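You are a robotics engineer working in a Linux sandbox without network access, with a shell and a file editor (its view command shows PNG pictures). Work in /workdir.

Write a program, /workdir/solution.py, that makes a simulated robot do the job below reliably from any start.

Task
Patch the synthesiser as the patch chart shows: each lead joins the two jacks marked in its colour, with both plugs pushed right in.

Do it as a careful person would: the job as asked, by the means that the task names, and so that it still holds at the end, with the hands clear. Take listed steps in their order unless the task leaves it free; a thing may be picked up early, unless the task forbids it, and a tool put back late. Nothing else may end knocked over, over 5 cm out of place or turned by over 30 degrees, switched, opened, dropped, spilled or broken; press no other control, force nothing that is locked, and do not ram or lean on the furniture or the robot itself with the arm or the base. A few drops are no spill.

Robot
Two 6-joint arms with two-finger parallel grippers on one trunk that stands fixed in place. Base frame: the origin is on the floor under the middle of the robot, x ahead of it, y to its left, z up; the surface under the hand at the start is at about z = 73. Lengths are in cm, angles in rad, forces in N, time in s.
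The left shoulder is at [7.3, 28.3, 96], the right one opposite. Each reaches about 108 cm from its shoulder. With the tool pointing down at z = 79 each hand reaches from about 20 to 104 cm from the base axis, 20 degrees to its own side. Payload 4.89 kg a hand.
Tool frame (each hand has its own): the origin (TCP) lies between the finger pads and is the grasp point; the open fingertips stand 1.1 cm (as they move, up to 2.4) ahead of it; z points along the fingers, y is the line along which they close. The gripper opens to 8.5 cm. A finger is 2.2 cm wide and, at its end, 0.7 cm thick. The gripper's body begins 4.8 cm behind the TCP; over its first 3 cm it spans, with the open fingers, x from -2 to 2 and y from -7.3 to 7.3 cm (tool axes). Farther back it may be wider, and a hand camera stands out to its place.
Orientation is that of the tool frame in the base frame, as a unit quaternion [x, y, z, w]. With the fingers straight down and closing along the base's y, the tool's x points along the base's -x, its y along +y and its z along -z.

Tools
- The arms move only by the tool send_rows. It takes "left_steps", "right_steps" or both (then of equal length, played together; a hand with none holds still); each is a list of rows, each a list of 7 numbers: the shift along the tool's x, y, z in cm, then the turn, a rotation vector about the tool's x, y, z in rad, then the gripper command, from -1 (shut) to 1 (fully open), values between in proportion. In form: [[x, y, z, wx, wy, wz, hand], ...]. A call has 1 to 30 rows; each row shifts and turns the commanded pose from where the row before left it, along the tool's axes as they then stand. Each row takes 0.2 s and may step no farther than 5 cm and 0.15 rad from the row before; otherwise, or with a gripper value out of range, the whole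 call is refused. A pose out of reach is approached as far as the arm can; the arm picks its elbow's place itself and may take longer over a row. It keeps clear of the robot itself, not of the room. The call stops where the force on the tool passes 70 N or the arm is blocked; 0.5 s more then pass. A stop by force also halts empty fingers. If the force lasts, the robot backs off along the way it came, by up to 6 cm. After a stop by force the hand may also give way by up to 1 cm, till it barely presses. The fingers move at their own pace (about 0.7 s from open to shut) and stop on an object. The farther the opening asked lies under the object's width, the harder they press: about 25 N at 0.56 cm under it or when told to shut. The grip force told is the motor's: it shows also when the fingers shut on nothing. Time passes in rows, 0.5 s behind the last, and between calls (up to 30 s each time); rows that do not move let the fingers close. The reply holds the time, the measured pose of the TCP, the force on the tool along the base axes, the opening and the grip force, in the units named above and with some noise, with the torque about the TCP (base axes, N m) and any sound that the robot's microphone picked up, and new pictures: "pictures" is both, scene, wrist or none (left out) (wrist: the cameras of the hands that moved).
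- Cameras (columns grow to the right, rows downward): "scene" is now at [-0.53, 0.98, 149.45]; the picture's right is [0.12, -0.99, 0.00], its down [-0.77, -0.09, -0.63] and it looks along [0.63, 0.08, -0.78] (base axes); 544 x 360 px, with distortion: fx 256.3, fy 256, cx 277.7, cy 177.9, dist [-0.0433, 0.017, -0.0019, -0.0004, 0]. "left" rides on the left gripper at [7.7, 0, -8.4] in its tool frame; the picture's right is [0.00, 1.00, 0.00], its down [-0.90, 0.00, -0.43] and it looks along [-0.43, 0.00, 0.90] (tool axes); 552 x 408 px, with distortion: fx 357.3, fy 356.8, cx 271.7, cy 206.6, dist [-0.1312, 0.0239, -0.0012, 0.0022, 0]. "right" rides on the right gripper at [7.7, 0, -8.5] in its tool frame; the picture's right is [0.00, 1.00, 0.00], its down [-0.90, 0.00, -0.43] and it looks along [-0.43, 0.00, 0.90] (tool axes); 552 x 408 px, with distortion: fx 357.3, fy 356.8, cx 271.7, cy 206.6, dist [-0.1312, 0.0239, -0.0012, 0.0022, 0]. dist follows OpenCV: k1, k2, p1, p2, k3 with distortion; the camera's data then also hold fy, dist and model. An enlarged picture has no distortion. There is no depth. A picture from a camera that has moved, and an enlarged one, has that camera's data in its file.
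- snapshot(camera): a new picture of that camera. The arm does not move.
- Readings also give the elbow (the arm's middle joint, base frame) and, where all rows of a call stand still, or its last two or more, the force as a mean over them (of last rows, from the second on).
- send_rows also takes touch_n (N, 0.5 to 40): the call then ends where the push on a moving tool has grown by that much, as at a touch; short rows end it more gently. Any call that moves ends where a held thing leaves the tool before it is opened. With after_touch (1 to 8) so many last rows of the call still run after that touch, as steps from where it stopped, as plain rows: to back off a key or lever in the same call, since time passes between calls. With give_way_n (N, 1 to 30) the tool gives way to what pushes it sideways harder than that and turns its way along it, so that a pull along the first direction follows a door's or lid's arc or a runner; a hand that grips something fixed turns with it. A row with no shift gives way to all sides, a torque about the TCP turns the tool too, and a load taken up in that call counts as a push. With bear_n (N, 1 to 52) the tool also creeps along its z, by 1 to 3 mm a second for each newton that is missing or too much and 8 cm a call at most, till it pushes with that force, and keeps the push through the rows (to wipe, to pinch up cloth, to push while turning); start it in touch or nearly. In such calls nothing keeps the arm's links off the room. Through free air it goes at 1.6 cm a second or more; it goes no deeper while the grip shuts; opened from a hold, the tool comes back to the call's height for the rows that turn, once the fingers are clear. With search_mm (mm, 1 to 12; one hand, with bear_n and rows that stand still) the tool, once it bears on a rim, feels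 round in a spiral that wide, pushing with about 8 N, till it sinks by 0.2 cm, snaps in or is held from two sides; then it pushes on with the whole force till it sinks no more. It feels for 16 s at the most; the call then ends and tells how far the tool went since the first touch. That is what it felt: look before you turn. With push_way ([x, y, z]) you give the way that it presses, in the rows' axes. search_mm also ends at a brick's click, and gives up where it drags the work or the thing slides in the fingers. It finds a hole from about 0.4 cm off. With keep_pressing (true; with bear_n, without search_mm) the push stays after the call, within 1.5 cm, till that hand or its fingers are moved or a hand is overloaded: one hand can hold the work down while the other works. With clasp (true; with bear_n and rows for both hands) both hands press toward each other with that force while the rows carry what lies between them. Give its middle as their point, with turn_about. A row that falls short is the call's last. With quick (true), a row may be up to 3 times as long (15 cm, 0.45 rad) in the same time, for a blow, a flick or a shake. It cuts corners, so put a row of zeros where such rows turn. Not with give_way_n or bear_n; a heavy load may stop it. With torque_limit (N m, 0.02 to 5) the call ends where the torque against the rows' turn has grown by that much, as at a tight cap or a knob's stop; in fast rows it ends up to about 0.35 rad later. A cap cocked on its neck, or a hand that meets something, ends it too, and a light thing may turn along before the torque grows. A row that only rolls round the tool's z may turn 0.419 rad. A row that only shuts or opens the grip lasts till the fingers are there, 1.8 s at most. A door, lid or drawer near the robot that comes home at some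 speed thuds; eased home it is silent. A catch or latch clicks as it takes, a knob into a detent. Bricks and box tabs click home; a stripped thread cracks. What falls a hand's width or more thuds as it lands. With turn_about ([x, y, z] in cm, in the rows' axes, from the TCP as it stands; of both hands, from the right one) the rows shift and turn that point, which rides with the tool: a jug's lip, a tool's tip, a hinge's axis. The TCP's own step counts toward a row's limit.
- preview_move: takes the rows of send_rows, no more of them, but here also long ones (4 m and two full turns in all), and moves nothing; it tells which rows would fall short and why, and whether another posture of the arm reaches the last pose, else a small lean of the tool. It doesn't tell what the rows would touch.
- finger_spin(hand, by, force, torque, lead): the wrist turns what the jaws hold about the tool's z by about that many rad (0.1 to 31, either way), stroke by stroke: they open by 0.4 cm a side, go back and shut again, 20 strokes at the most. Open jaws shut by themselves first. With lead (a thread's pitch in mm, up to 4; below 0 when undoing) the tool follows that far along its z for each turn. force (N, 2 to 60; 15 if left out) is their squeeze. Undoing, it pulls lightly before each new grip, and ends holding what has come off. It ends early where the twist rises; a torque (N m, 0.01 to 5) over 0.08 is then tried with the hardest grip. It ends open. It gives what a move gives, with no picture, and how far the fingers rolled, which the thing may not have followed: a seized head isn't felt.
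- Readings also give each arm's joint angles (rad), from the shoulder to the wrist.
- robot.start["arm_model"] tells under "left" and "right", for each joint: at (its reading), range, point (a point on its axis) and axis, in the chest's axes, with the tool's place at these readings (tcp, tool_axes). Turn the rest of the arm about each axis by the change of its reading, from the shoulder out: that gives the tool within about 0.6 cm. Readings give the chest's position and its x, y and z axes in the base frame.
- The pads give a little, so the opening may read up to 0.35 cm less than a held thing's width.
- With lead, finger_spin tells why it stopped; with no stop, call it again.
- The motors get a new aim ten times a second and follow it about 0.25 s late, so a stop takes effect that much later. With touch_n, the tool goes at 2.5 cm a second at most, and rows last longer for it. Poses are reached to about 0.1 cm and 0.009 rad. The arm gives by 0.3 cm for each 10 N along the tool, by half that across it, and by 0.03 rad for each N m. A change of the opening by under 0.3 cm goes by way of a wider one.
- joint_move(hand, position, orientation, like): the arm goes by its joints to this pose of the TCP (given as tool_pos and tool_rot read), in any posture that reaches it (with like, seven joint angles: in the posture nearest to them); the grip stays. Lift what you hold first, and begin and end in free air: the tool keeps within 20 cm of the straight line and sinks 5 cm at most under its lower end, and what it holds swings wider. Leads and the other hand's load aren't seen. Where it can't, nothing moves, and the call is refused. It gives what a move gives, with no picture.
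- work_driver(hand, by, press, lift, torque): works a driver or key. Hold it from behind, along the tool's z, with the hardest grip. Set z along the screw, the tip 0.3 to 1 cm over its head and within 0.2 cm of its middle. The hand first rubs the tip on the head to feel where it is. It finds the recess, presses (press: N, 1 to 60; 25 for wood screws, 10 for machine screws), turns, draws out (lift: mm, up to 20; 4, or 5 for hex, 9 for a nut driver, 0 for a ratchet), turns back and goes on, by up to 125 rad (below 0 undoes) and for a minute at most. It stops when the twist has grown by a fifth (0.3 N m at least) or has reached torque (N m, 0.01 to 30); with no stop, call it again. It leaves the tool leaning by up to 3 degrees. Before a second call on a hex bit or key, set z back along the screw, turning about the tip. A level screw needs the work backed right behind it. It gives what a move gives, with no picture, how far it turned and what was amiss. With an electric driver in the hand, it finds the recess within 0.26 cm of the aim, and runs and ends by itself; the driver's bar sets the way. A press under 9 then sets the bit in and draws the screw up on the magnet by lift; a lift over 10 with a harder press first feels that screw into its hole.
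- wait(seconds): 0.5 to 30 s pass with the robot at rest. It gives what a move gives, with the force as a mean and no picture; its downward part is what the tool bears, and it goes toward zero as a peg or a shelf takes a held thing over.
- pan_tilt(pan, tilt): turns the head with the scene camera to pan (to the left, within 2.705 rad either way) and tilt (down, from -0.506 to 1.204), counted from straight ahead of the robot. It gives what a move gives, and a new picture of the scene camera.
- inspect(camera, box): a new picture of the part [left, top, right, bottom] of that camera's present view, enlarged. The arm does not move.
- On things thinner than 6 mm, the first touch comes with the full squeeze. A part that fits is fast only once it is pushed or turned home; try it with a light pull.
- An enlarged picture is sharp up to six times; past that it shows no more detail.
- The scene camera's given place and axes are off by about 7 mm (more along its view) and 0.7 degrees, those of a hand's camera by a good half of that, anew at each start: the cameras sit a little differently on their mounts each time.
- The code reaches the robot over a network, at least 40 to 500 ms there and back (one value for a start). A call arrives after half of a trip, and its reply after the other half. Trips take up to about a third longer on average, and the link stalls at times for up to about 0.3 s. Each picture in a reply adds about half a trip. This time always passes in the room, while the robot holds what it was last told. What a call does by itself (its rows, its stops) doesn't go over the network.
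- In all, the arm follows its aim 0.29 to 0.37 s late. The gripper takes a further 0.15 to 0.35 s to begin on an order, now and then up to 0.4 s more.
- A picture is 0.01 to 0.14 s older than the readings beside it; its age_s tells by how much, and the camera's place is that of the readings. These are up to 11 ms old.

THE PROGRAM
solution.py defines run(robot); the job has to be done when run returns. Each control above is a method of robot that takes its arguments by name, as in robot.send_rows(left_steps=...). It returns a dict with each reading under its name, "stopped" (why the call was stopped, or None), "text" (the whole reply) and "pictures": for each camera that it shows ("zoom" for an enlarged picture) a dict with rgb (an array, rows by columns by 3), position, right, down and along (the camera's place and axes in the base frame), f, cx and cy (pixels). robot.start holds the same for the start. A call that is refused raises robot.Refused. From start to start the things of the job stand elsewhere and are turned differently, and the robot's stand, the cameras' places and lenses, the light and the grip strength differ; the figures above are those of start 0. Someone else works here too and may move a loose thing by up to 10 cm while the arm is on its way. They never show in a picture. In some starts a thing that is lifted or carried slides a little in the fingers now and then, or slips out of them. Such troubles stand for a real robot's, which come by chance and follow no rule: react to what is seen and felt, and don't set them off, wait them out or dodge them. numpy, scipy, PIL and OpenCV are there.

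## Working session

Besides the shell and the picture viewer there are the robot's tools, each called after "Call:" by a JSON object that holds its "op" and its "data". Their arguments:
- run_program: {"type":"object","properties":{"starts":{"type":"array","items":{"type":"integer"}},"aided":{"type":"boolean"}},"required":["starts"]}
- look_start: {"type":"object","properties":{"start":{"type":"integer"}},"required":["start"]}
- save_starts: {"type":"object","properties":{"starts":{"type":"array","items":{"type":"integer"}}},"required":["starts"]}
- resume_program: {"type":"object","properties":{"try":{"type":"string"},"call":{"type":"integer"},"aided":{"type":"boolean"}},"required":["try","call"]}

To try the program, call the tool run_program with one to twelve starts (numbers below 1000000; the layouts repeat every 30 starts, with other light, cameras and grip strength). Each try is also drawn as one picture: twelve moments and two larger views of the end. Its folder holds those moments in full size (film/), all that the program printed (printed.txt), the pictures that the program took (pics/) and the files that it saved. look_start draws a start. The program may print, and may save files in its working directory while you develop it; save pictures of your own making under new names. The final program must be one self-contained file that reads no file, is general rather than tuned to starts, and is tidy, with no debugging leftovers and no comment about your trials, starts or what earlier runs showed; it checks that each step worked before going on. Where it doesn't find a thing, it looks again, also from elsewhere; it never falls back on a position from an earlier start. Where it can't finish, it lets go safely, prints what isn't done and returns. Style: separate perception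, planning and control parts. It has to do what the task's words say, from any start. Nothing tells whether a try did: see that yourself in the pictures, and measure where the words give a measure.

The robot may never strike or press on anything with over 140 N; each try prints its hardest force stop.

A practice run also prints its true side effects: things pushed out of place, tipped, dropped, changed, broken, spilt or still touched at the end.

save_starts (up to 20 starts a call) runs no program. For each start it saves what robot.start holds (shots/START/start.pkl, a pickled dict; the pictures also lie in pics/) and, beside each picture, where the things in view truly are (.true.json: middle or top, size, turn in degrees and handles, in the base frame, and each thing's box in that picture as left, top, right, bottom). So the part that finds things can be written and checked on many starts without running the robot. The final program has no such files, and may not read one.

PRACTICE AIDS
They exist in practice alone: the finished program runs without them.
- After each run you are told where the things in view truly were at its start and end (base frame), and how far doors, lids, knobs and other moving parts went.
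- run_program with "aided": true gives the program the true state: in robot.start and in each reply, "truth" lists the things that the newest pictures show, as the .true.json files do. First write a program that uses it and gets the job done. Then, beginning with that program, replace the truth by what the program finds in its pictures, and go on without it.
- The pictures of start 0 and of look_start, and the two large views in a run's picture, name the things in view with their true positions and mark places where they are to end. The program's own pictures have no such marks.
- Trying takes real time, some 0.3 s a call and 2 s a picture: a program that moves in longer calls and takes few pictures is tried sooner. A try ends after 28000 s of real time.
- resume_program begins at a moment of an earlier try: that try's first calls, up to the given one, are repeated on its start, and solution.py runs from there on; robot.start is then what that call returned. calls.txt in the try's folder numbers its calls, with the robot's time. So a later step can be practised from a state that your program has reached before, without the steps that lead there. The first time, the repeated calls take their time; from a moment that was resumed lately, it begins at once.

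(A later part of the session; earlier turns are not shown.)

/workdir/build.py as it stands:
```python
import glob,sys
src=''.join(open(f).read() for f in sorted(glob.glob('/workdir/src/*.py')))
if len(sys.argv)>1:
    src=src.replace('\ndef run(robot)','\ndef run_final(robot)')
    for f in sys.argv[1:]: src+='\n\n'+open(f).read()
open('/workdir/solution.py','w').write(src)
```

```bash
cd /workdir; cat src/p_job.py
```

```text
# ======================================================================================
# Control: the job
# ======================================================================================

ROUNDS, MOST_STEPS = 3, 40           # steps are counted for each lead in each round
PATIENCE = 4                         # troubles in a row with one step after which a lead is put down


class Bench:
    """Finds the synthesiser, the chart and the leads, and keeps track of them."""

    def __init__(self, robot, arms, eyes):
        self.robot, self.arms, self.eyes = robot, arms, eyes
        self.synth = self.chart = self.panel_print = self.patch = None
        self.side_of = {}

    def survey(self):
        """Find the synthesiser, set the hands' cameras right by its jacks and read the chart."""
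        scene = self._search_from_head()
        self.eyes.white["scene"] = table_colour(scene, self.synth)
        patch = self._read_from_head()
        sightings = []
        for pose_of, reach in ((overview_pose, 4.0), (front_pose, 1.5), (end_pose, 1.0)):
            self.arms.move({hand: pose_of(self.synth, hand) for hand in HANDS})
            for hand in HANDS:
                view = self.eyes.look(hand)
                if pose_of is overview_pose:
                    self.eyes.white[hand] = table_colour(view, self.synth)
                    self._note_sides(hand, self.eyes.corrected(hand, view))
                jacks = find_jacks(view, self.synth, reach)
                if len(jacks) < 5:
                    raise Trouble(f"the {hand} camera does not see the jacks")
                sightings.append((hand, view, jacks))
            self.synth, errors, miss = adjust(sightings, self.synth)
            if miss > 0.5:
                raise Trouble("the views of the jacks do not agree")
            self.eyes.mount_error.update(errors)
        fronts = [self.eyes.corrected(hand, view) for hand, view, _ in sightings[2:4]]
        self.panel_print = PanelPrint(fronts, self.synth)
        for view in fronts:
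            if patch is None:
                self.chart = find_chart(view, self.synth)
                patch = read_chart(view, self.chart)
        if patch is None:
            raise Trouble("the chart cannot be read")
        self.patch = patch

    def step_aside(self):
        self.arms.move({hand: raised(self.arms.pose(hand), TRAVEL_Z) for hand in HANDS},
                       {hand: aside_pose(hand) for hand in HANDS})

    def _search_from_head(self):
        self.step_aside()
        for pan in (None, 0.0, 0.4, -0.4):
            if pan is not None:
                self.eyes.turn_head(pan, 0.85)
            view = self.eyes.look("scene")
            synth = find_case(view)
            if synth is not None:
                self.synth = synth
                return view
        raise Trouble("the synthesiser is not in sight")

    def _read_from_head(self):
        self.chart = find_chart(self.eyes.look("scene"), self.synth)
        view = self.eyes.look_closely("scene", self.chart.at(CHART_SCALE * JACK_PLACES), 10.0)
        self.chart = find_chart(view, self.synth)
        return read_chart(view, self.chart)

    def _note_sides(self, hand, view):
        area = self.synth.at(grid(18.0, 20.0, 0.2, -CASE_HEIGHT) + [-SIDE[hand] * 18.0, 0.0, 0.0])
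        for colour, likeness in view.likeness.items():
            plan = np.multiply(*view.resample(likeness, area))
            self.side_of.setdefault(colour, {})[hand] = cv2.morphologyEx(plan, cv2.MORPH_TOPHAT, np.ones((9, 9))).sum()

    def track(self, *cameras):
        """Bring the synthesiser's place up to date by one of these cameras; tells how far it has moved."""
        before = self.synth
        if not any(self._track_in(self.eyes.look(camera)) for camera in cameras):
            raise Trouble("the synthesiser is not where it was")
        return np.abs(self.synth.at(JACK_PLACES) - before.at(JACK_PLACES)).max()

    def _track_in(self, view):
        found = self.panel_print.find(view, self.synth, 2.0) or self.panel_print.search(view, self.synth)
        self.synth = found or self.synth
        return found is not None

    def _find_again(self):
        """Search for the synthesiser afresh; the hands have to be empty."""
        z = self.synth.origin[2]
        self._search_from_head()
        self.synth = Synth(*self.synth.origin[:2], self.synth.heading, z)
        self.stand_by()
        self.track(*HANDS)

    def stand_by(self):
        self.arms.move({hand: raised(self.arms.pose(hand), TRAVEL_Z - 4.0) for hand in HANDS},
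                       {hand: overview_pose(self.synth, hand) for hand in HANDS})

    def views_of_table(self, colour):
        """Views in which a lead may lie, the likeliest first, each with the middle of what it shows."""
        hands = sorted(HANDS, key=lambda hand: -self.side_of[colour][hand])
        self.stand_by()
        first = self.eyes.look(hands[0])
        if not self._track_in(first) and not self._track_in(self.eyes.look(hands[1])):
            self._find_again()
            first = self.eyes.look(hands[0])
        for number, ((out, back), hand) in enumerate(itertools.product(LOOKOUTS, hands)):
            if number >= len(hands):
                self.arms.move({hand: overview_pose(self.synth, hand, out, back),
                                OTHER[hand]: overview_pose(self.synth, OTHER[hand], 28.0)})
            middle = np.r_[on_side(self.synth, hand, out, back + 15.0, 0.0)[:2], TABLE_Z + BARREL_RADIUS]
            yield self.eyes.look(hand) if number else first, middle

    def doubtful(self, plugs):
        """Those of the plugs, (colour, hand, jack), that neither hand's camera shows right in."""
        self.stand_by()
        self.arms.move({hand: checking_pose(self.synth, hand) for hand in HANDS}, rest=0.4)
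        for camera in HANDS:
            self.track(camera)
            plugs = [(colour, hand, jack) for colour, hand, jack in plugs if not self._shows_in(camera, colour, jack)]
        return plugs

    def _shows_in(self, camera, colour, jack):
        hole = self.synth.jack(jack)
        view = self.eyes.look_closely(camera, [hole, hole + PLUG_LENGTH * UP], 1.0)
        height = plug_height(view, colour, hole, held=False)
        return height is not None and height < 0.2


class Job:
    """Patches one lead after the other, choosing each step by what the hands hold."""

    def __init__(self, robot):
        self.robot = robot
        self.arms = Arms(robot)
        self.eyes = Eyes(robot, self.arms)
        self.bench = Bench(robot, self.arms, self.eyes)
        self.in_hand = {}                # hand: its plug, in the tool's frame
        self.seated = set()              # jacks with their plugs right in
        self.grasp = None                # the grasp of a lead that is not off the table yet
        self.tried_grasps = []
        self.pinned = {}                 # colour: whether that lead was felt to be pinned down
        self.spot = None                 # where loose plugs hang to be taken
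        self.heading = None              # with which a hand comes to its jack
        self.troubles = 0                # in a row, with the present step

    @property
    def synth(self):
        return self.bench.synth

    def holders(self):
        return [hand for hand in HANDS if self.arms.holds(hand)]

    def plug_of(self, hand):
        return self.in_hand[hand].carried_by(self.arms.pose(hand))

    def attempt(self, what, step, *arguments):
        """Carry out a step; tells whether it went without trouble."""
        try:
            step(*arguments)
            return True
        except (Trouble, self.robot.Refused) as trouble:
            print(f"{what}: {trouble}")
            self.arms.wait(0.5)
            return False

    # ---- the whole job

    def run(self):
        leads = []
        if any(self.attempt("survey", self.bench.survey) for _ in range(3)):
            leads = plan_order(self.bench.patch)
        else:
            print("Not done: the synthesiser and its chart were not made out.")
        for _ in range(ROUNDS):
            if not self.unfinished(leads):
                break
            for colour, ends in self.unfinished(leads):
                self.patch_lead(colour, ends)
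            self.attempt("check", self.check, leads)
        self.attempt("clearing the hands", self.bench.step_aside)
        for colour, ends in self.unfinished(leads):
            print(f"Not done: the {colour} lead from {ends[0][1]} to {ends[1][1]}.")

    def unfinished(self, leads):
        return [(colour, ends) for colour, ends in leads if any(jack not in self.seated for _, jack in ends)]

    def check(self, leads):
        """Look at every plug that has been put in, and go to those that do not seem to be right in."""
        plugs = [(colour, hand, jack) for colour, ends in leads for hand, jack in ends if jack in self.seated]
        for colour, hand, jack in self.bench.doubtful(plugs):
            self.attempt(f"{colour} lead", self.press_again, colour, hand, jack)
            if self.holders():
                self.leave_plug(hand)

    # ---- one lead

    def patch_lead(self, colour, ends):
        """Join the jacks of ends, (hand, jack) in turn, or leave the lead after too many troubles."""
        last_step = None
        for _ in range(MOST_STEPS):
            step, *arguments = self.next_step(colour, ends)
            if step != last_step:
                last_step, self.troubles = step, 0
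            self.troubles = 0 if self.attempt(f"{colour} lead", step, *arguments) else self.troubles + 1
            if not self.unfinished([(colour, ends)]):
                return
            if self.troubles == 2 * PATIENCE:
                break
            if self.troubles == PATIENCE:
                self.put_down(colour, ends)
        self.put_down(colour, ends)

    def next_step(self, colour, ends):
        """The step that is due, followed by its arguments."""
        holders = self.holders()
        ready = [hand for hand in holders if self.arms.holds_barrel(hand) and is_upright(self.in_hand[hand])]
        done = [(hand, jack) for hand, jack in ends if jack in self.seated]
        waiting = [(hand, jack) for hand, jack in ends if jack not in self.seated]
        if all(hand in ready for hand, _ in waiting):
            return self.plug_in, colour, *waiting[0]
        if done:
            return self.pull_out, colour, *done[0]
        if not holders:
            return self.pick_up, colour
        if self.grasp:
            return self.draw_out if self.grasp.lifter else self.lift_off, colour, self.grasp
        if len(holders) == 1:
            return self.take_loose_plug, colour, OTHER[holders[0]]
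        return self.let_hang, next(hand for hand in HANDS if hand not in ready)

    def put_down(self, colour, ends):
        """Empty the hands, laying a loose lead on the table."""
        if self.holders() and not any(jack in self.seated for _, jack in ends):
            self.attempt(f"{colour} lead", self.lower_lead)
        for hand in self.holders():
            self.attempt(f"{colour} lead", self.let_go, hand)
        self.grasp = None

    def let_go(self, hand):
        self.arms.set_opening(hand, PLUG_OPENING)
        self.arms.move({hand: backed(self.arms.pose(hand), 8.0)}, speed=10.0)

    def lower_lead(self):
        if self.grasp:
            self.arms.move({self.grasp.hand: backed(self.grasp.pose, 1.0)}, speed=8.0)
            return
        if len(self.holders()) == 2:
            self.let_hang(HANDS[0])
        for holder in self.holders():
            self.hang_lead(holder, HOLDING_TURNS[0])
            self.arms.move(*plan_laying(self.synth, holder, self.arms.pose(holder), self.spot), speed=12.0)

    # ---- from the table

    def pick_up(self, colour):
        grasp = self.choose_grasp(colour)
        hand, other = grasp.hand, OTHER[grasp.hand]
        self.arms.opening[hand] = self.arms.opening[other] = grasp.opening
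        try:
            self.arms.move(plan_approach(self.synth, grasp), *({hand: backed(grasp.pose, d)} for d in (14.0, 5.0)))
            self.grasp = grasp = self.refine_grasp(colour, grasp)
        finally:
            self.tried_grasps.append(grasp)
        self.arms.opening[hand] = grasp.opening
        self.arms.move({hand: backed(grasp.pose, 3.0)}, {hand: grasp.pose.shifted(1.5 * UP)}, speed=8.0)
        self.arms.move({hand: grasp.pose.shifted(0.03 * UP)}, speed=1.3, touch=4.0)
        self.arms.set_opening(hand, SHUT)
        if not self.arms.holds_barrel(hand):
            self.let_go(hand)
            raise Trouble("the fingers missed the plug")
        self.in_hand[hand] = grasp.plug.seen_from(self.arms.pose(hand))
        self.spot = hanging_spot(self.synth, hand)

    def surroundings(self, lift=0.0):
        return Surroundings(self.synth, self.bench.chart, bool(self.seated), lift)

    def grasps_of(self, colour, view, plug, hand, lifter, lift):
        others = view.coloured(but=colour)
        return plan_grasps(self.synth, self.surroundings(lift), plug, (hand, lifter, lift),
                           lambda points: view.resample(others, points)[0].mean(), self.tried_grasps)

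    def choose_grasp(self, colour):
        for view, middle in self.bench.views_of_table(colour):
            plugs = lying_plugs(view, colour, middle, (36.0, 32.0), self.bench.chart)
            entries = entries_under(view, colour, self.synth) if plugs else []
            for pinned in [self.pinned[colour]] if colour in self.pinned else [len(entries) > 0, False]:
                grasps = [grasp for plug in plugs for role in plan_roles(self.synth, plug, entries, pinned)
                          for grasp in self.grasps_of(colour, view, plug, *role)]
                if grasps:
                    return min(grasps, key=lambda grasp: grasp.cost)
        raise Trouble("no plug of it is in sight with room around it")

    def refine_grasp(self, colour, grasp):
        """Much the same grasp, planned anew from a close view."""
        view = self.eyes.look_closely(grasp.hand, [grasp.plug.middle], 4.0)
        plug = resting_plug(view, colour, grasp.plug)
        grasps = self.grasps_of(colour, view, plug, grasp.hand, grasp.lifter, grasp.lift) if plug else []
        grasps = [new for new in grasps if turn_between(new.pose, grasp.pose) < 0.3]
        if not grasps:
            self.arms.move({grasp.hand: backed(grasp.pose, 14.0)})
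            raise Trouble("there is no room around the plug" if plug else "the plug is no longer where it was seen")
        return min(grasps, key=lambda new: new.cost)

    def lift_off(self, colour, grasp):
        """Lift a lead that seems to lie free, feeling whether it does."""
        hand = grasp.hand
        self.arms.move({hand: backed(grasp.pose, 3.0)}, speed=8.0)
        hanging = hanging_pose(self.synth, hand, self.in_hand[hand], self.spot)
        over = Frame((grasp.pose.origin + hanging.origin) / 2, grasp.pose.axes)
        if self.arms.move({hand: raised(over, TABLE_Z + CABLE_LENGTH + 6.0)}, speed=2.5, touch=5.0):
            self.pinned[colour] = True
            self.put_down(colour, [])
            raise Trouble("the lead is held fast")
        self.lifted(colour)

    def lifted(self, colour):
        self.pinned[colour], self.grasp = False, None
        self.tried_grasps.clear()

    def draw_out(self, colour, grasp):
        """Raise the end of the synthesiser, draw the lead out from under it and set it down."""
        hand, lifter = grasp.hand, grasp.lifter
        if self.arms.pose(hand).origin[2] < grasp.pose.origin[2] + 0.3:
            self.arms.move({hand: backed(grasp.pose, 0.4)})
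        self.grip_cheek(lifter)
        try:
            self.arms.move(*[{lifter: cheek_pose(self.synth, lifter, share * grasp.lift)} for share in (0.5, 1.0)],
                           speed=2.5)
            for extra in (0.0, 2.5):
                if extra:
                    self.arms.move({hand: self.arms.pose(hand).shifted(-4.0 * UP)}, speed=8.0)
                    self.arms.move({lifter: cheek_pose(self.synth, lifter, grasp.lift + extra)}, speed=2.5)
                if not self.arms.move({hand: drawing_pose(self.synth, grasp, 2.5 * extra)}, speed=2.5, touch=6.0):
                    self.lifted(colour)
                    return
            self.arms.move({hand: self.arms.pose(hand).shifted(-6.0 * UP)}, speed=8.0)
            raise Trouble("the lead is caught")
        finally:
            self.set_down(lifter, grasp.lift)

    def grip_cheek(self, hand):
        self.arms.opening[hand] = CHEEK_OPENING
        self.arms.move({hand: raised(cheek_pose(self.synth, hand), TRAVEL_Z - 6.0)},
                       {hand: cheek_pose(self.synth, hand).shifted(7.0 * UP)})
        self.bench.track(hand)
        grip = cheek_pose(self.synth, hand)
        self.arms.move({hand: grip.shifted(0.9 * UP)}, speed=10.0)
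        self.arms.settle(hand, grip.shifted(0.9 * UP))
        self.arms.move({hand: grip.shifted(-0.15 * UP)}, speed=1.0, touch=4.0)
        self.arms.set_opening(hand, SHUT)
        if abs(self.arms.gap(hand) - 2 * (CASE_HALF[0] - CHEEK_MIDDLE)) > 0.25:
            self.leave_cheek(hand)
            raise Trouble("the fingers missed the cheek of the synthesiser")

    def set_down(self, hand, lift):
        try:
            if self.arms.holds(hand):
                self.arms.move(*[{hand: cheek_pose(self.synth, hand, height)} for height in (lift / 2, 0.8)], speed=2.5)
                self.arms.move({hand: cheek_pose(self.synth, hand).shifted(-1.0 * UP)}, speed=1.0, touch=7.0)
        finally:
            self.leave_cheek(hand)

    def leave_cheek(self, hand):
        self.arms.set_opening(hand, CHEEK_OPENING)
        self.arms.move({hand: self.arms.pose(hand).shifted(8.0 * UP)}, {hand: waiting_pose(self.synth, hand)})

    # ---- from hand to hand

    def take_loose_plug(self, colour, hand):
        """Hang the lead from the other hand and take its lower plug upright."""
        holder = OTHER[hand]
        self.hang_lead(holder, HOLDING_TURNS[self.troubles % len(HOLDING_TURNS)])
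        plug = self.see_loose_plug(colour, hand)
        pose = plan_taking(self.synth, self.surroundings(), hand, plug, self.arms.pose(holder))
        if pose is None:
            raise Trouble("the hanging plug points the wrong way")
        self.arms.opening[hand] = TAKING_OPENING
        self.arms.move({hand: short_of(pose, 8.0)})
        self.arms.move({hand: short_of(pose, 3.0)}, {hand: pose}, speed=8.0)
        self.arms.settle(hand, pose)
        self.arms.set_opening(hand, SHUT)
        if not self.arms.holds_barrel(hand):
            self.arms.set_opening(hand, TAKING_OPENING)
            self.arms.move({hand: short_of(pose, 8.0)})
            raise Trouble("the fingers missed the hanging plug")
        self.in_hand[hand] = plug.seen_from(self.arms.pose(hand))
        usual = facing(self.synth, hand, np.r_[self.spot[:2], plug.middle[2] + 1.0], TAKING_TURN, 0.0)
        if turn_between(pose, usual) > 0.3 or self.troubles:
            self.arms.move({hand: usual, holder: hanging_pose(self.synth, holder, self.in_hand[holder], self.spot)})

    def hang_lead(self, holder, turn):
        hanging = hanging_pose(self.synth, holder, self.in_hand[holder], self.spot, turn)
        pose = self.arms.pose(holder)
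        if np.linalg.norm(hanging.at(CAMERA_PLACE) - pose.at(CAMERA_PLACE)) > 2.0:
            self.arms.move({holder: way_round(self.synth, pose, hanging)}, {holder: hanging}, speed=20.0, eased=True)

    def see_loose_plug(self, colour, hand):
        """The hanging plug, from two sides."""
        self.arms.opening[hand] = WIDEST_GAP
        aslant, plug = self.watch_till_still(colour, hand, self.find_loose_plug(colour, hand))
        self.arms.move({hand: peering_poses(self.synth, hand, plug.middle)[1]})
        ahead, seen = self.see_closely(colour, hand, plug, 4.5)
        middle = crossing_point(aslant.camera.origin, plug.middle, ahead.camera.origin, seen.middle)
        guess = Plug(middle + seen.shoulder - seen.middle, seen.axis)
        plug, in_aslant, in_ahead = fit_plug([aslant, ahead], colour, guess, 1.0, 0.8)
        if in_aslant < 0.8 or in_ahead < 0.9:
            raise Trouble("the views of the hanging plug do not agree")
        return plug

    def find_loose_plug(self, colour, hand):
        for expected in (self.spot, self.spot + 8.0 * UP):
            self.arms.move({hand: peering_poses(self.synth, hand, expected)[0]}, rest=0.6)
            plug = hanging_plug(self.eyes.look(hand), colour, expected, 10.0)
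            if plug is not None:
                return plug
        raise Trouble("the hanging plug is not in sight")

    def see_closely(self, colour, hand, plug, reach):
        """A close view of a hanging plug that is within reach of where it was, and the plug in it."""
        view = self.eyes.look_closely(hand, [plug.middle], reach + 1.5)
        seen = hanging_plug(view, colour, plug.middle, reach)
        if seen is None:
            raise Trouble("the hanging plug is out of sight")
        return view, fit_plug([view], colour, seen, 1.0, 0.3)[0]

    def watch_till_still(self, colour, hand, plug):
        view, plug = self.see_closely(colour, hand, plug, 3.0)
        for _ in range(8):
            self.arms.wait(0.7)
            before = view.pixel(plug.middle)
            later, plug = self.see_closely(colour, hand, plug, 3.0)
            swing = np.linalg.norm(view.pixel(plug.middle) - before) / view.pixels_per_cm(plug.middle)
            view = later
            if swing < 0.15:
                break
        return view, plug

    def let_hang(self, hand):
        """While the other hand holds the lead up, let go of a plug that is not held upright."""
        holder = OTHER[hand]
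        stages = plan_handover(self.synth, hand, self.arms.poses(), self.in_hand, self.spot)
        self.arms.move(*stages, speed=14.0)
        if not self.arms.holds(holder):
            raise Trouble("the plug has slipped out of the fingers")
        self.arms.set_opening(hand, TAKING_OPENING)
        release = self.arms.pose(hand)
        self.arms.move({hand: release.shifted(-7.0 * level(release.axes[:, 2]))})

    # ---- into the jacks

    def go_before(self, hand, jack, in_hand):
        """Bring a hand, with what it holds, before a jack, and the other to where it sees it."""
        for _ in range(2):
            self.heading = plugging_heading(self.synth, hand, jack, self.seated - {jack})
            goals = {hand: backed(over_jack(in_hand, self.synth.jack(jack), 2.0, self.heading), 7.5),
                     OTHER[hand]: watching_pose(self.synth, OTHER[hand], jack)}
            height = 24.0 if len(self.holders()) == 2 else 13.0
            self.arms.move(*route(self.synth, self.arms.poses(), goals, height), speed=18.0)
            if self.bench.track(hand, OTHER[hand], "scene") < 0.8:
                return
        raise Trouble("the synthesiser keeps moving")

    def plug_in(self, colour, hand, jack):
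        self.go_before(hand, jack, self.in_hand[hand])
        self.arms.move({hand: over_jack(self.in_hand[hand], self.synth.jack(jack), 2.0, self.heading)},
                       speed=10.0, rest=0.4)
        try:
            hole = self.measure(colour, hand, jack)
            self.enter(colour, hand, hole)
            self.push_home(colour, hand, hole)
        except Trouble:
            self.arms.move({hand: self.arms.pose(hand).shifted(2.0 * UP)}, speed=3.0)
            self.arms.move({hand: backed(self.arms.pose(hand), 7.0)}, speed=10.0)
            raise
        self.seated.add(jack)
        self.leave_plug(hand)

    def measure(self, colour, hand, jack):
        """See from two sides how a hand holds its plug over a jack; gives the jack's middle."""
        if self.bench.track(hand, OTHER[hand]) > 0.6:
            raise Trouble("the synthesiser has moved")
        own = self.eyes.look_closely(hand, [self.synth.jack(jack), self.plug_of(hand).along(-PLUG_LENGTH)], 1.0)
        plug = self.see_held_plug(colour, hand, jack, own) if self.arms.holds_barrel(hand) else None
        self.in_hand[hand] = plug.seen_from(self.arms.pose(hand)) if plug else ASKEW
        if not is_upright(self.in_hand[hand]):
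            raise Trouble("the plug has slid in the fingers")
        hole = find_hole(own, self.synth, JACKS[jack])
        return self.synth.jack(jack) if hole is None else hole

    def see_held_plug(self, colour, hand, jack, own):
        """The plug that a hand holds, or None. A cable in the line of sight can mislead, so a
        plug that seems to have slid is looked at from a second place."""
        watcher, guess, sightings = OTHER[hand], self.plug_of(hand), []
        for back in np.roll(VANTAGES, self.troubles):
            if sightings or self.troubles:
                self.arms.move({watcher: watching_pose(self.synth, watcher, jack, back)}, speed=10.0, rest=0.4)
            side = self.eyes.look_closely(watcher, [guess.tip, guess.along(-PLUG_LENGTH)], 1.5)
            plug, agreement = held_plug(own, side, colour, guess, self.arms.pose(hand))
            if agreement > 0.6 and confirmed(guess, plug):
                return confirmed(guess, plug)
            sightings.append((plug, agreement))
        plug, agreement = max(sightings, key=lambda sighting: sighting[1])
        return plug if agreement > 0.6 else None

    def enter(self, colour, hand, hole):
        """Set the pin into the mouth of the jack."""
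        def over(height):
            return over_jack(self.in_hand[hand], hole, height, self.heading)

        self.arms.move({hand: over(1.0)}, {hand: over(0.35)}, speed=3.0)
        if self.troubles:
            self.arms.move(*({hand: pose} for pose in brushing(over(0.35))), speed=3.0)
        self.arms.settle(hand, over(0.35))
        self.arms.move({hand: over(-0.5)}, speed=1.0, touch=5.0)
        if self.plug_of(hand).tip[2] > hole[2] - 0.3:
            self.arms.feel_for_hole(hand)
            if self.plug_of(hand).tip[2] > hole[2] - 0.7 or not self.arms.holds(hand):
                raise Trouble("the pin does not enter the jack")

    def height_in(self, colour, hand, hole):
        view = self.eyes.look_closely(hand, [hole, hole + PLUG_LENGTH * UP], 1.0)
        return plug_height(view, colour, hole, held=True)

    def push_home(self, colour, hand, hole):
        """Push a plug whose pin is in the jack till it is seen to sit on the panel."""
        for _ in range(3):
            pose = self.arms.pose(hand)
            room = min(pose.at(FINGER_CORNERS)[:, 2].min(), self.plug_of(hand).shoulder[2]) - hole[2]
            self.arms.move({hand: pose.shifted(-(room + 0.5) * UP)}, speed=1.5, rest=0.6)
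            height = self.height_in(colour, hand, hole)
            if height is None or height > PIN_LENGTH - 0.3:
                raise Trouble("the pin is not in the jack")
            if height < 0.12:
                return
            self.arms.set_opening(hand, PLUG_OPENING)
            self.grip_standing(hand, hole, height)
        raise Trouble("the plug does not go right in")

    def grip_standing(self, hand, hole, height):
        pose = over_jack(UPRIGHT, hole, height - PIN_LENGTH, self.heading)
        self.arms.move({hand: pose}, speed=4.0)
        self.arms.settle(hand, pose)
        self.arms.set_opening(hand, SHUT)
        self.in_hand[hand] = standing(hole, height).seen_from(self.arms.pose(hand))

    def leave_plug(self, hand):
        self.arms.set_opening(hand, PLUG_OPENING)
        self.arms.move(*({hand: pose} for pose in leaving(self.arms.pose(hand))), speed=10.0)

    def take_hold_in(self, colour, hand, jack):
        """Grip the plug in a jack; gives how far it stands out of it."""
        self.arms.opening[hand] = PLUG_OPENING
        self.go_before(hand, jack, UPRIGHT)
        hole = self.synth.jack(jack)
        before, away = leaving(over_jack(UPRIGHT, hole, -PIN_LENGTH, self.heading))
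        self.arms.move({hand: before}, speed=10.0, rest=0.4)
        height = self.height_in(colour, hand, hole)
        if height is None:
            self.seated.discard(jack)
            self.arms.move({hand: away})
            raise Trouble(f"no plug of it is in {jack}")
        self.grip_standing(hand, hole, height)
        if not self.arms.holds_barrel(hand):
            self.leave_plug(hand)
            raise Trouble(f"the fingers missed the plug in {jack}")
        return height

    def press_again(self, colour, hand, jack):
        self.take_hold_in(colour, hand, jack)
        self.seated.discard(jack)
        self.push_home(colour, hand, self.synth.jack(jack))
        self.seated.add(jack)

    def pull_out(self, colour, hand, jack):
        """Unplug a lead whose other plug has got away, to hang it up and start afresh."""
        self.take_hold_in(colour, hand, jack)
        self.seated.discard(jack)
        self.spot = hanging_spot(self.synth, hand)
        self.arms.move({hand: self.arms.pose(hand).shifted(2.5 * UP)}, speed=1.5)
        self.arms.move({hand: backed(self.arms.pose(hand), 8.0)}, speed=8.0)
        if not self.arms.holds(OTHER[hand]):
            self.arms.move({OTHER[hand]: overview_pose(self.synth, OTHER[hand])})
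            self.arms.move({hand: raised(self.arms.pose(hand), self.spot[2] + CABLE_LENGTH)},
                           speed=2.5, touch=5.0)


def run(robot):
    Job(robot).run()
```

```bash
cd /workdir; python3 build.py; cp -r src old/src_026; cat src/a_base.py src/b_view.py
```

```text
"""Patch a synthesiser as its patch chart shows.

For each lead, one hand picks a plug off the table (the other raises the end of the synthesiser
if that stands on the lead). The hands then take the plugs from the hanging lead in turn, so
that each holds one upright, measure each other's plug, and push them into the marked jacks.

Lengths are in cm. The file has four parts: geometry, perception, planning and control.
"""
import dataclasses
import functools
import itertools

import cv2
import numpy as np
from scipy.ndimage import map_coordinates
from scipy.optimize import least_squares
from scipy.spatial.transform import Rotation

# ======================================================================================
# Geometry
# ======================================================================================

UP = np.array([0.0, 0.0, 1.0])
HANDS = ("left", "right")
OTHER = {"left": "right", "right": "left"}
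SIDE = {"left": 1.0, "right": -1.0}          # sign of y on a hand's own side
TABLE_Z = 73.0

# The synthesiser, from the middle of its panel: to the right, to the back, up.
JACKS = {
    "OSC PITCH": (-12.7, 0.2), "OSC RAMP": (-9.3, 0.2), "FILTER IN": (-4.5, 0.2),
    "FILTER CUTOFF": (-1.1, 0.2), "ENV GATE": (3.5, 0.2), "LFO OUT": (8.1, 0.2), "AMP IN": (12.7, 0.2),
    "OSC PULSE": (-12.7, -4.2), "FILTER OUT": (-4.5, -4.2), "ENV OUT": (3.5, -4.2),
    "LFO SYNC": (8.1, -4.2), "AMP LEVEL": (12.7, -4.2),
}
JACK_PLACES = np.array([[u, v, 0.0] for u, v in JACKS.values()])
KNOB_PLACES = np.array([[u, 4.6, 0.8] for u in (-11.0, -2.8, 3.5, 8.1, 12.7)])
PANEL_HALF = np.array([16.0, 7.5])
CASE_HALF = np.array([17.2, 7.7])
CASE_HEIGHT, CHEEK_RISE, CHEEK_MIDDLE = 5.0, 0.4, 16.6

# The chart leans back; its diagram is the panel enlarged. Its sheet, from the diagram's middle:
CHART_SCALE, CHART_SLOPE, CHART_HEIGHT = 1.22, 60.0, 16.4
CHART_SHEET = np.array([[-21.0, -18.5, -3.0], [21.3, 11.8, 0.0]])

# A plug, along its axis from the shoulder that comes to rest on the panel.
PIN_LENGTH, BARREL_LENGTH, SLEEVE_LENGTH = 1.4, 2.6, 1.0
PLUG_LENGTH = BARREL_LENGTH + SLEEVE_LENGTH
BARREL_RADIUS, SLEEVE_RADII, CABLE_RADIUS = 0.48, (0.38, 0.26), 0.19
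CABLE_LENGTH, CABLE_BEND = 28.0, 3.0         # the plug's weight bends the cable over about this length

# The hand, in its tool frame.
FINGER_REACH, FINGER_HALF_WIDTH, FINGER_THICKNESS, WIDEST_GAP = 2.4, 1.1, 0.7, 8.5
CAMERA_PLACE = np.array([7.7, 0.0, -8.45])
CAMERA_PITCH = 25.5


def unit(vector):
    vector = np.asarray(vector, float)
    return vector / np.linalg.norm(vector)


def level(vector):
    """The horizontal direction of a vector."""
    return unit([vector[0], vector[1], 0.0])


def turned(axis, degrees):
    return Rotation.from_rotvec(unit(axis) * np.radians(degrees)).as_matrix()


def turn_onto(start, goal):
    """The smallest rotation that takes one direction to another."""
    return Rotation.align_vectors([goal], [start])[0].as_matrix()


def angle_between(a, b):
    return np.degrees(np.arccos(np.clip(unit(a) @ unit(b), -1, 1)))


def tool_axes(heading, lean):
    """The fingers point down, leaning toward the heading (degrees); the camera trails behind."""
    return turned(UP, heading) @ turned([0, -1, 0], lean) @ np.diag([-1.0, 1.0, -1.0])


class Frame:
    """A place with three axes (the columns of a rotation matrix)."""

    def __init__(self, origin, axes):
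        self.origin, self.axes = np.asarray(origin, float), np.asarray(axes, float)

    def at(self, local):
        return self.origin + np.asarray(local, float) @ self.axes.T

    def local(self, points):
        return (np.asarray(points, float) - self.origin) @ self.axes

    def shifted(self, shift):
        return Frame(self.origin + shift, self.axes)

    def toward(self, goal, share):
        """The frame that has gone this share of the straight way to another."""
        spin = Rotation.from_matrix(self.axes.T @ goal.axes).as_rotvec()
        return Frame(self.origin + share * (goal.origin - self.origin),
                     self.axes @ Rotation.from_rotvec(share * spin).as_matrix())

    @staticmethod
    def placing(local, point, axes):
        """The frame with these axes that has its local point at the given point."""
        return Frame(np.asarray(point, float) - axes @ local, axes)


def turn_between(frame, other):
    """In radians."""
    return Rotation.from_matrix(frame.axes.T @ other.axes).magnitude()


class Synth(Frame):
    """The panel's frame. The heading (degrees) is the way from its front to its back."""

    def __init__(self, x, y, heading, z=TABLE_Z + CASE_HEIGHT):
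        super().__init__([x, y, z], turned(UP, heading - 90.0))
        self.heading = heading

    def jack(self, name):
        return self.at([*JACKS[name], 0.0])

    def nudged(self, right, back, degrees):
        x, y, z = self.at([right, back, 0.0])
        return Synth(x, y, self.heading + degrees, z)


class Plug:
    """The middle of a plug's shoulder and the way its pin points."""

    def __init__(self, shoulder, axis):
        self.shoulder, self.axis = np.asarray(shoulder, float), unit(axis)

    def along(self, distance):
        return self.shoulder + distance * self.axis

    @property
    def tip(self):
        return self.along(PIN_LENGTH)

    @property
    def middle(self):
        return self.along(-BARREL_LENGTH / 2)

    def seen_from(self, frame):
        return Plug(frame.local(self.shoulder), self.axis @ frame.axes)

    def carried_by(self, frame):
        return Plug(frame.at(self.shoulder), frame.axes @ self.axis)


def standing(point, height=0.0):
    """A plug upright over a point, with its shoulder so high."""
    return Plug(point + height * UP, -UP)


class Trouble(Exception):
    """A step did not work."""


# ======================================================================================
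# Perception: pictures
# ======================================================================================

# Range of hue (degrees) and saturation of each colour, once the table is made grey.
COLOURS = {"red": (-10, 8, 0.62), "yellow": (44, 68, 0.66), "green": (115, 150, 0.46),
           "blue": (211, 234, 0.56), "purple": (256, 285, 0.46)}


class View:
    """A picture with its camera. The mount error is a shift and a turn in the camera's axes;
    white is the table's colour as this camera shows it."""

    def __init__(self, picture, mount_error=np.zeros(6), white=np.full(3, 150.0)):
        self.picture, self.white = picture, white
        self.rgb = picture.get("rgb")
        u, _, vt = np.linalg.svd(np.column_stack([picture["right"], picture["down"], picture["along"]]))
        given = Frame(picture["position"], u @ vt)
        self.camera = Frame(given.at(mount_error[:3]),
                            given.axes @ Rotation.from_rotvec(mount_error[3:]).as_matrix())
        self.focal = np.array([picture["f"], picture.get("fy", picture["f"])], float)
        self.centre = np.array([picture["cx"], picture["cy"]], float)
        self.distortion = np.array(picture.get("dist", np.zeros(5)), float)
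        self.size = np.array(self.rgb.shape[1::-1])

    def _distort(self, flat):
        k1, k2, p1, p2, k3 = self.distortion
        x, y = flat[..., 0], flat[..., 1]
        r2 = np.minimum(x * x + y * y, 2.0)
        radial = 1 + r2 * (k1 + r2 * (k2 + r2 * k3))
        return np.stack([x * radial + 2 * p1 * x * y + p2 * (r2 + 2 * x * x),
                         y * radial + p1 * (r2 + 2 * y * y) + 2 * p2 * x * y], -1)

    def pixel(self, points):
        local = self.camera.local(points)
        return self._distort(local[..., :2] / np.maximum(local[..., 2:], 1e-3)) * self.focal + self.centre

    def ray(self, pixels):
        """Rays through pixels, scaled to unit depth."""
        seen = (np.asarray(pixels, float) - self.centre) / self.focal
        flat = seen.copy()
        for _ in range(12):
            flat += seen - self._distort(flat)
        return np.concatenate([flat, np.ones_like(flat[..., :1])], -1) @ self.camera.axes.T

    def on_level(self, pixels, z):
        rays = self.ray(pixels)
        return self.camera.origin + rays * (z - self.camera.origin[2]) / rays[..., 2:]

    def shows(self, pixels, margin=1.0):
        return np.all((pixels >= margin) & (pixels <= self.size - 1 - margin), -1)

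    def pixels_per_cm(self, point):
        return self.focal[0] / self.camera.local(point)[2]

    def box_around(self, points, margin=0.0, smallest=90):
        """The part of the picture that holds these points, for an enlarged picture."""
        pixels = self.pixel(points).reshape(-1, 2)
        half = np.maximum(np.ptp(pixels, axis=0) / 2 + margin, smallest / 2 * self.size / self.size[0])
        half = np.minimum(half, self.size / 2)
        middle = np.clip((pixels.min(0) + pixels.max(0)) / 2, half, self.size - half)
        return [int(round(edge)) for edge in (*(middle - half), *(middle + half))]

    def brightness(self):
        return np.log(self.rgb.astype(np.float32).mean(2) + 12.0)

    def likeness(self):
        """For each lead's colour, how much of each pixel has it, from 0 to 1."""
        hue, saturation, value = cv2.split(cv2.cvtColor((self.rgb / self.white).astype(np.float32), cv2.COLOR_RGB2HSV))
        saturation *= value / (value + 0.08)
        maps = {}
        for colour, (lowest, highest, full) in COLOURS.items():
            outside = np.abs((hue - (lowest + highest) / 2 + 180) % 360 - 180) - (highest - lowest) / 2
            maps[colour] = np.clip(1 - outside / 6, 0, 1) * np.clip(saturation / full, 0, 1)
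        return maps

    def coloured(self, but=None):
        """How much of each pixel has the colour of any lead, but for one."""
        return np.max([likeness for colour, likeness in self.likeness.items() if colour != but], 0)

    def resample(self, image, points):
        """The image's values at these points in space, and whether each is in the picture."""
        pixels = self.pixel(points).astype(np.float32)
        return sample(image, pixels), self.shows(pixels)


def sample(image, pixels):
    pixels = np.clip(pixels, -1e4, 1e4).astype(np.float32)
    return cv2.remap(image, pixels[..., 0], pixels[..., 1], cv2.INTER_LINEAR, borderMode=cv2.BORDER_REPLICATE)


def shifted(image, shift):
    """The image's values so many columns and rows farther on."""
    return cv2.warpAffine(image, np.float32([[1, 0, -shift[0]], [0, 1, -shift[1]]]), image.shape[::-1])


def blur(image, sigma):
    return cv2.GaussianBlur(image, (0, 0), sigma)


def grid(half_width, half_depth, step, z=0.0):
    """Points of a level rectangle: columns run along the first axis, rows along the second."""
    columns, rows = (np.arange(-round(half / step), round(half / step) + 1) * step
                     for half in (half_width, half_depth))
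    u, v = np.meshgrid(columns, rows)
    return np.stack([u, v, np.full_like(u, z)], -1)


def peak(scores):
    """Column, row (between the samples) and height of the highest score."""
    row, column = np.unravel_index(np.argmax(scores), scores.shape)

    def refined(line, i):
        if not 0 < i < len(line) - 1:
            return float(i)
        return i + 0.5 * (line[i - 1] - line[i + 1]) / min(line[i - 1] + line[i + 1] - 2 * line[i], -1e-9)

    return np.array([refined(scores[row], column), refined(scores[:, column], row)]), scores[row, column]
```

```bash
cd /workdir; cat src/d_plug.py src/m_arms.py
```

```text
# ======================================================================================
# Perception: plugs and cables
# ======================================================================================

def plug_cover(along, aside, slant, softness):
    """How much of a plug's coloured part lies on a line of sight that passes its axis at this
    place and distance. Slant is the cotangent of the angle between the line and the axis."""
    def inside(depth):
        return 0.5 + 0.5 * np.tanh(depth / softness)

    bulge = slant * np.sqrt(np.maximum(BARREL_RADIUS ** 2 - aside ** 2, 0.0) + 1e-3)
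    barrel = inside(BARREL_RADIUS - aside) * inside(bulge - along) * inside(along + BARREL_LENGTH + bulge)
    radius = np.interp(-along, [BARREL_LENGTH, PLUG_LENGTH, PLUG_LENGTH + 0.1], [*SLEEVE_RADII, CABLE_RADIUS])
    return np.maximum(barrel, inside(radius - aside) * inside(-along - BARREL_LENGTH / 2))


def spot_plugs(view, colour, plane, half_size, turns):
    """Plugs that seem to lie in a plane, best first, each with its score. Turns (degrees, from
    the plane's first axis) are the ways in which the pin may point."""
    step = 0.16
    area, window = grid(*half_size, step), grid(2.7, 2.7, step)
    plan = np.multiply(*view.resample(view.likeness[colour], plane.at(area)))
    plan = cv2.copyMakeBorder(plan, *[len(window) // 2] * 4, cv2.BORDER_CONSTANT)
    best, best_turn = np.zeros(area.shape[:2], np.float32), np.zeros(area.shape[:2])
    for degrees in turns:
        along, aside, _ = np.moveaxis(window @ turned(UP, degrees), -1, 0)
        along, aside = along - BARREL_LENGTH / 2, np.abs(aside)
        region = ((aside < 1.1) & (along < 1.0) & (along > -PLUG_LENGTH - 0.2)).astype(np.float32)
        cover = plug_cover(along, aside, 0.0, 0.15).astype(np.float32) * region
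        scores = (2 * cv2.matchTemplate(plan, cover, cv2.TM_CCORR)
                  / (cv2.matchTemplate(plan ** 2, region, cv2.TM_CCORR) + np.sum(cover ** 2)))
        best_turn[scores > best] = degrees
        best = np.maximum(best, scores)
    found = []
    while len(found) < 4 and best.max() > 0.86:
        spot = np.unravel_index(np.argmax(best), best.shape)
        axis = plane.axes @ turned(UP, best_turn[spot])[:, 0]
        found.append((best[spot], Plug(plane.at(area[spot]) + axis * BARREL_LENGTH / 2, axis)))
        best[np.linalg.norm(area - area[spot], axis=-1) < 3.0] = 0.0
    return found


class Outline:
    """The lines of sight around a plug in one view, with how much of its colour each shows.
    Where it is held, dark parts of the picture may be fingers in front of it and tell nothing."""

    def __init__(self, view, colour, plug, softness, held):
        scale, length = view.pixels_per_cm(plug.middle), PLUG_LENGTH + (0.6 if held else -0.1)
        ends = view.pixel([plug.along(0.7), plug.along(-length)])
        margin, stride = (BARREL_RADIUS + 0.2 + 3 * softness) * scale, max(int(softness * scale * 0.8), 1)
        low = np.clip(ends.min(0) - margin, 0, view.size).astype(int)
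        high = np.clip(ends.max(0) + margin, 0, view.size).astype(int)
        columns, rows = np.mgrid[low[0]:high[0]:stride, low[1]:high[1]:stride].reshape(2, -1)
        self.eye, self.rays = view.camera.origin, view.ray(np.column_stack([columns, rows]))
        self.rays /= np.linalg.norm(self.rays, axis=1, keepdims=True)
        self.softness = max(softness, 1.2 / scale)
        along, aside, _ = self._passes(plug)
        usable = (along > -length) & (along < 0.7 + softness) & (aside < margin / scale)
        usable &= view.coloured(but=colour)[rows, columns] < 0.4
        seen = blur(view.likeness[colour], max(0.8 * softness * scale, 0.3))[rows, columns]
        if held and usable.any():
            shade = view.rgb[rows, columns].mean(1)
            usable &= (shade > 0.7 * np.percentile(shade[usable], 97)) | (seen > 0.6)
        self.rays, self.seen = self.rays[usable], seen[usable]

    def _passes(self, plug):
        normal, offset = np.cross(plug.axis, self.rays), self.eye - plug.shoulder
        cosine, sine = self.rays @ plug.axis, np.linalg.norm(normal, axis=1)
        along = (offset @ plug.axis - cosine * (self.rays @ offset)) / sine ** 2
        return along, np.abs(normal @ offset) / sine, np.abs(cosine) / sine

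    def cover(self, plug):
        return plug_cover(*self._passes(plug), self.softness)

    def agreement(self, plug):
        cover = self.cover(plug)
        return 2 * cover @ self.seen / (cover @ cover + self.seen @ self.seen + 1.0)


def fit_plug(views, colour, guess, shift_spread, tilt_spread, axes=np.eye(3), held=False):
    """The plug near a guess that fits its outline in all views, and how well (up to 1) it fits
    each. The spreads (in cm; as slopes) tell how good the guess is along the three axes."""
    sideways = np.linalg.svd(guess.axis[None])[2][1:]

    def plug_at(x):
        axis = unit(guess.axis + x[3:] @ sideways)
        return Plug(guess.middle + x[:3] + axis * BARREL_LENGTH / 2, axis)

    def misses(x):
        plug = plug_at(x)
        return np.concatenate([(outline.cover(plug) - outline.seen) / 0.3 for outline in outlines]
                              + [3 * x[:3] @ axes / shift_spread, 3 * (plug.axis - guess.axis) @ axes / tilt_spread])

    x = np.zeros(5)
    for softness in (0.3, 0.12, 0.05):
        outlines = [Outline(view, colour, plug_at(x), softness, held) for view in views]
        x = least_squares(misses, x, loss=robust_but_for_last(6), x_scale=[1, 1, 1, 0.5, 0.5], max_nfev=15,
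                          xtol=1e-3).x
    return (plug_at(x), *(outline.agreement(plug_at(x)) for outline in outlines))


def robust_but_for_last(count):
    """A loss for least_squares that forgives outliers, but not in the last residuals."""
    def loss(squares):
        values = np.array([2 * (np.sqrt(1 + squares) - 1), (1 + squares) ** -0.5, -0.5 * (1 + squares) ** -1.5])
        values[:, -count:] = squares[-count:], np.ones(count), np.zeros(count)
        return values
    return loss


def lying_plugs(view, colour, middle, half_size, chart):
    """The plugs of a colour that lie level around a point, at about its height."""
    found = []
    for _, guess in spot_plugs(view, colour, Frame(middle, np.eye(3)), half_size, range(0, 360, 10)):
        plug, agreement = fit_plug([view], colour, guess, [1.0, 1.0, 0.05], [0.3, 0.3, 0.03])
        if agreement > 0.95 and not on_chart(view, plug.middle, chart):
            found.append(plug)
    return found


def resting_plug(view, colour, seen):
    """A lying plug again, in a close view; None if it has gone."""
    for _, guess in spot_plugs(view, colour, Frame(seen.middle, np.eye(3)), (3.0, 3.0), range(0, 360, 10))[:1]:
        plug, agreement = fit_plug([view], colour, guess, [1.0, 1.0, 0.05], [0.3, 0.3, 0.03])
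        if agreement > 0.85:
            return plug
    return None


def held_plug(own, side, colour, guess, pose):
    """The plug between the pads, from the hand's own view and one from the side, and how well it fits them."""
    plug, in_own, in_side = fit_plug([own, side], colour, guess, [1.0, 0.3, 1.0], [0.3, 0.02, 0.3], pose.axes, True)
    return plug, in_side if in_own > 0.9 else 0.0


def confirmed(guess, seen):
    """A plug made more exact by a sighting of it; None if the two differ by more than their errors."""
    if np.linalg.norm(seen.middle - guess.middle) > 0.45 or angle_between(seen.axis, guess.axis) > 5.0:
        return None
    axis = unit(guess.axis + seen.axis)
    return Plug(seen.middle + axis * BARREL_LENGTH / 2, axis)


def plug_height(view, colour, hole, held):
    """How far above the panel the shoulder of the plug in a jack is; None if none is seen there."""
    plug, agreement = fit_plug([view], colour, standing(hole, 0.2), [0.02, 0.02, 1.0], 0.03, held=held)
    height = plug.shoulder[2] - hole[2]
    return height if agreement > 0.8 and height > -0.25 else None


def on_chart(view, point, chart):
    """Whether the chart's sheet is what the view shows on the way to this point."""
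    eye, point = chart.local(view.camera.origin), chart.local(point)
    crossing = eye + (point - eye) * eye[2] / (eye[2] - point[2])
    return point[2] < 0 and np.all((crossing[:2] > CHART_SHEET[0, :2] + 1.5) & (crossing[:2] < CHART_SHEET[1, :2]))


def hanging_plug(view, colour, near, reach):
    """The plug that hangs within reach of a point, its distance judged by its size."""
    sight = near - view.camera.origin
    ahead = unit(sight)
    aside = unit(np.cross(UP, ahead))
    axes = np.column_stack([np.cross(aside, ahead), aside, ahead])      # the first points down
    found = []
    for ratio in np.exp(np.linspace(-0.3, 0.3, 5) * min(reach / 10, 1.0)):
        plane = Frame(view.camera.origin + ratio * sight, axes)
        found += spot_plugs(view, colour, plane, (reach + 2.0, reach + 2.0), range(-100, 101, 10))
    return max(found, key=lambda spot: spot[0])[1] if found else None


def crossing_point(first_eye, first_point, second_eye, second_point):
    """Where the second line of sight passes nearest to the first."""
    ways = np.column_stack([first_eye - first_point, second_point - second_eye])
    return second_eye + ways[:, 1] * np.linalg.lstsq(ways, first_eye - second_eye, rcond=None)[0][1]


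def entries_under(view, colour, synth):
    """Points (in the panel's frame) where a lead goes out of sight at the synthesiser. There are
    none if it keeps away from it, or is seen unbroken from end to end."""
    area = grid(55.0, 45.0, 0.15, CABLE_RADIUS - CASE_HEIGHT)
    lead = np.multiply(*view.resample(view.likeness[colour], synth.at(area))) > 0.4
    corners = np.array([[u * CASE_HALF[0], v * CASE_HALF[1], z] for u in (-1, 1) for v in (-1, 1)
                        for z in (-CASE_HEIGHT, 0.0)])
    shadow = synth.local(view.on_level(view.pixel(synth.at(corners)), TABLE_Z + CABLE_RADIUS))
    outside = np.ones(lead.shape, np.uint8)
    cv2.fillConvexPoly(outside, cv2.convexHull(np.round((shadow - area[0, 0])[:, :2] / 0.15).astype(np.int32)), 0)
    lead &= outside > 0
    touching = lead & (cv2.distanceTransform(outside, cv2.DIST_L2, 5) * 0.15 < 0.55)
    _, pieces = cv2.connectedComponents(cv2.dilate(lead.astype(np.uint8), np.ones((5, 5), np.uint8)))
    for piece in np.unique(pieces[touching]):
        if 2 * cv2.minEnclosingCircle(area[lead & (pieces == piece), :2].astype(np.float32))[1] > CABLE_LENGTH + 3.0:
            return area[:0, 0]
    return area[touching] if touching.sum() >= 3 else area[:0, 0]


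# ======================================================================================
# Control: arms and cameras
# ======================================================================================

ROW_SECONDS, MOST_ROWS = 0.2, 30
SHUT = 0.0


def shares_of_way(count, eased):
    shares = np.linspace(0.0, 1.0, count + 1)
    return shares * shares * (3 - 2 * shares) if eased else shares


def rows_between(start, goal, shares):
    """Steps, in the tool's own axes, along the straight way from one pose to another."""
    poses = [start.toward(goal, share) for share in shares]
    return [[*before.local(after.origin), *Rotation.from_matrix(before.axes.T @ after.axes).as_rotvec()]
            for before, after in zip(poses, poses[1:])]


class Arms:
    """Moves the hands and keeps their newest readings."""

    def __init__(self, robot):
        self.robot, self.readings = robot, dict(robot.start)
        self.opening = {hand: SHUT if self.readings[f"{hand}_gripper_force"] > 5 else min(self.gap(hand), WIDEST_GAP)
                        for hand in HANDS}

    def pose(self, hand):
        return Frame(self.readings[f"{hand}_tool_pos"],
                     Rotation.from_quat(self.readings[f"{hand}_tool_rot"]).as_matrix())

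    def poses(self):
        return {hand: self.pose(hand) for hand in HANDS}

    def gap(self, hand):
        return self.readings[f"{hand}_finger_gap"]

    def force(self, hand):
        return np.array(self.readings[f"{hand}_force"])

    def holds(self, hand):
        return self.opening[hand] == SHUT and self.gap(hand) > 0.2

    def holds_barrel(self, hand):
        return self.holds(hand) and abs(self.gap(hand) - 2 * BARREL_RADIUS) < 0.2

    def wait(self, seconds):
        self.readings.update(self.robot.wait(seconds=seconds))

    def set_opening(self, hand, opening):
        self.opening[hand] = opening
        self._send({hand: [[0.0] * 6]})

    def move(self, *stages, speed=22.0, eased=False, rest=0.0, touch=None):
        """Pass through the stages, each a pose for one hand or both. With touch (N) the move ends
        at a push that large, and tells whether it did; any other stop is a trouble."""
        poses = {hand: self.pose(hand) for stage in stages for hand in stage}
        rows = {hand: [] for hand in poses}
        for stage in stages:
            goals = {**poses, **stage}
            seconds = max(max(np.linalg.norm(goals[hand].origin - pose.origin) / speed,
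                              turn_between(pose, goals[hand]) / 0.7)
                          for hand, pose in poses.items())
            shares = shares_of_way(int(seconds * (1.5 if eased else 1.0) / ROW_SECONDS) + 1, eased)
            for hand, pose in poses.items():
                rows[hand] += rows_between(pose, goals[hand], shares)
            poses = goals
        still = [[0.0] * 6] * round(rest / ROW_SECONDS)
        stopped = self._send({hand: steps + still for hand, steps in rows.items()},
                             **({"touch_n": touch} if touch else {}))
        if stopped and touch and "as much as was asked" in stopped:
            return True
        if stopped:
            raise Trouble(f"the move stopped: {stopped}")
        for hand, goal in poses.items():
            if np.linalg.norm(self.pose(hand).origin - goal.origin) > 2.0:
                raise Trouble(f"the {hand} hand fell short of its goal")
        return False

    def settle(self, hand, goal):
        """Take out what is left of a hand's error at its goal."""
        for _ in range(3):
            if np.linalg.norm((self.pose(hand).origin - goal.origin)[:2]) < 0.05:
                return
            self.move({hand: goal})

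    def feel_for_hole(self, hand):
        """Bear down on what the hand holds and circle till it sinks."""
        self._send({hand: [[0.0] * 6] * 3}, bear_n=14.0, search_mm=4.0, push_way=(-UP @ self.pose(hand).axes).tolist())

    def _send(self, rows, **options):
        for first in range(0, max(map(len, rows.values())), MOST_ROWS):
            orders = {f"{hand}_steps": [[*map(float, step), float(2 * self.opening[hand] / WIDEST_GAP - 1)]
                                        for step in steps[first:first + MOST_ROWS]] for hand, steps in rows.items()}
            reply = self.robot.send_rows(**orders, **options)
            self.readings.update(reply)
            if reply["stopped"]:
                return reply["stopped"]
        return None


class Eyes:
    """Takes pictures and corrects them by what is known of each camera."""

    def __init__(self, robot, arms):
        self.robot, self.arms = robot, arms
        self.mount_error = {camera: np.zeros(6) for camera in (*HANDS, "scene")}
        self.white = {camera: np.full(3, 150.0) for camera in (*HANDS, "scene")}
        self.sample = {camera: (robot.start["pictures"][camera], arms.pose(camera) if camera in HANDS else None)
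                       for camera in (*HANDS, "scene")}

    def _view(self, camera, picture):
        return View(picture, self.mount_error[camera], self.white[camera])

    def corrected(self, camera, view):
        return self._view(camera, view.picture)

    def turn_head(self, pan, tilt):
        self.sample["scene"] = self.robot.pan_tilt(pan=pan, tilt=tilt)["pictures"]["scene"], None

    def look(self, camera):
        return self._view(camera, self.robot.snapshot(camera=camera)["pictures"][camera])

    def look_closely(self, camera, points, margin=0.0):
        """An enlarged picture of the points, with a margin in cm."""
        picture, pose_then = self.sample[camera]
        view, points = self._view(camera, picture), np.asarray(points, float)
        if pose_then is not None:
            points = pose_then.at(self.arms.pose(camera).local(points))
        box = view.box_around(points, margin * view.pixels_per_cm(points.mean(0)))
        return self._view(camera, self.robot.inspect(camera=camera, box=box)["pictures"]["zoom"])
```

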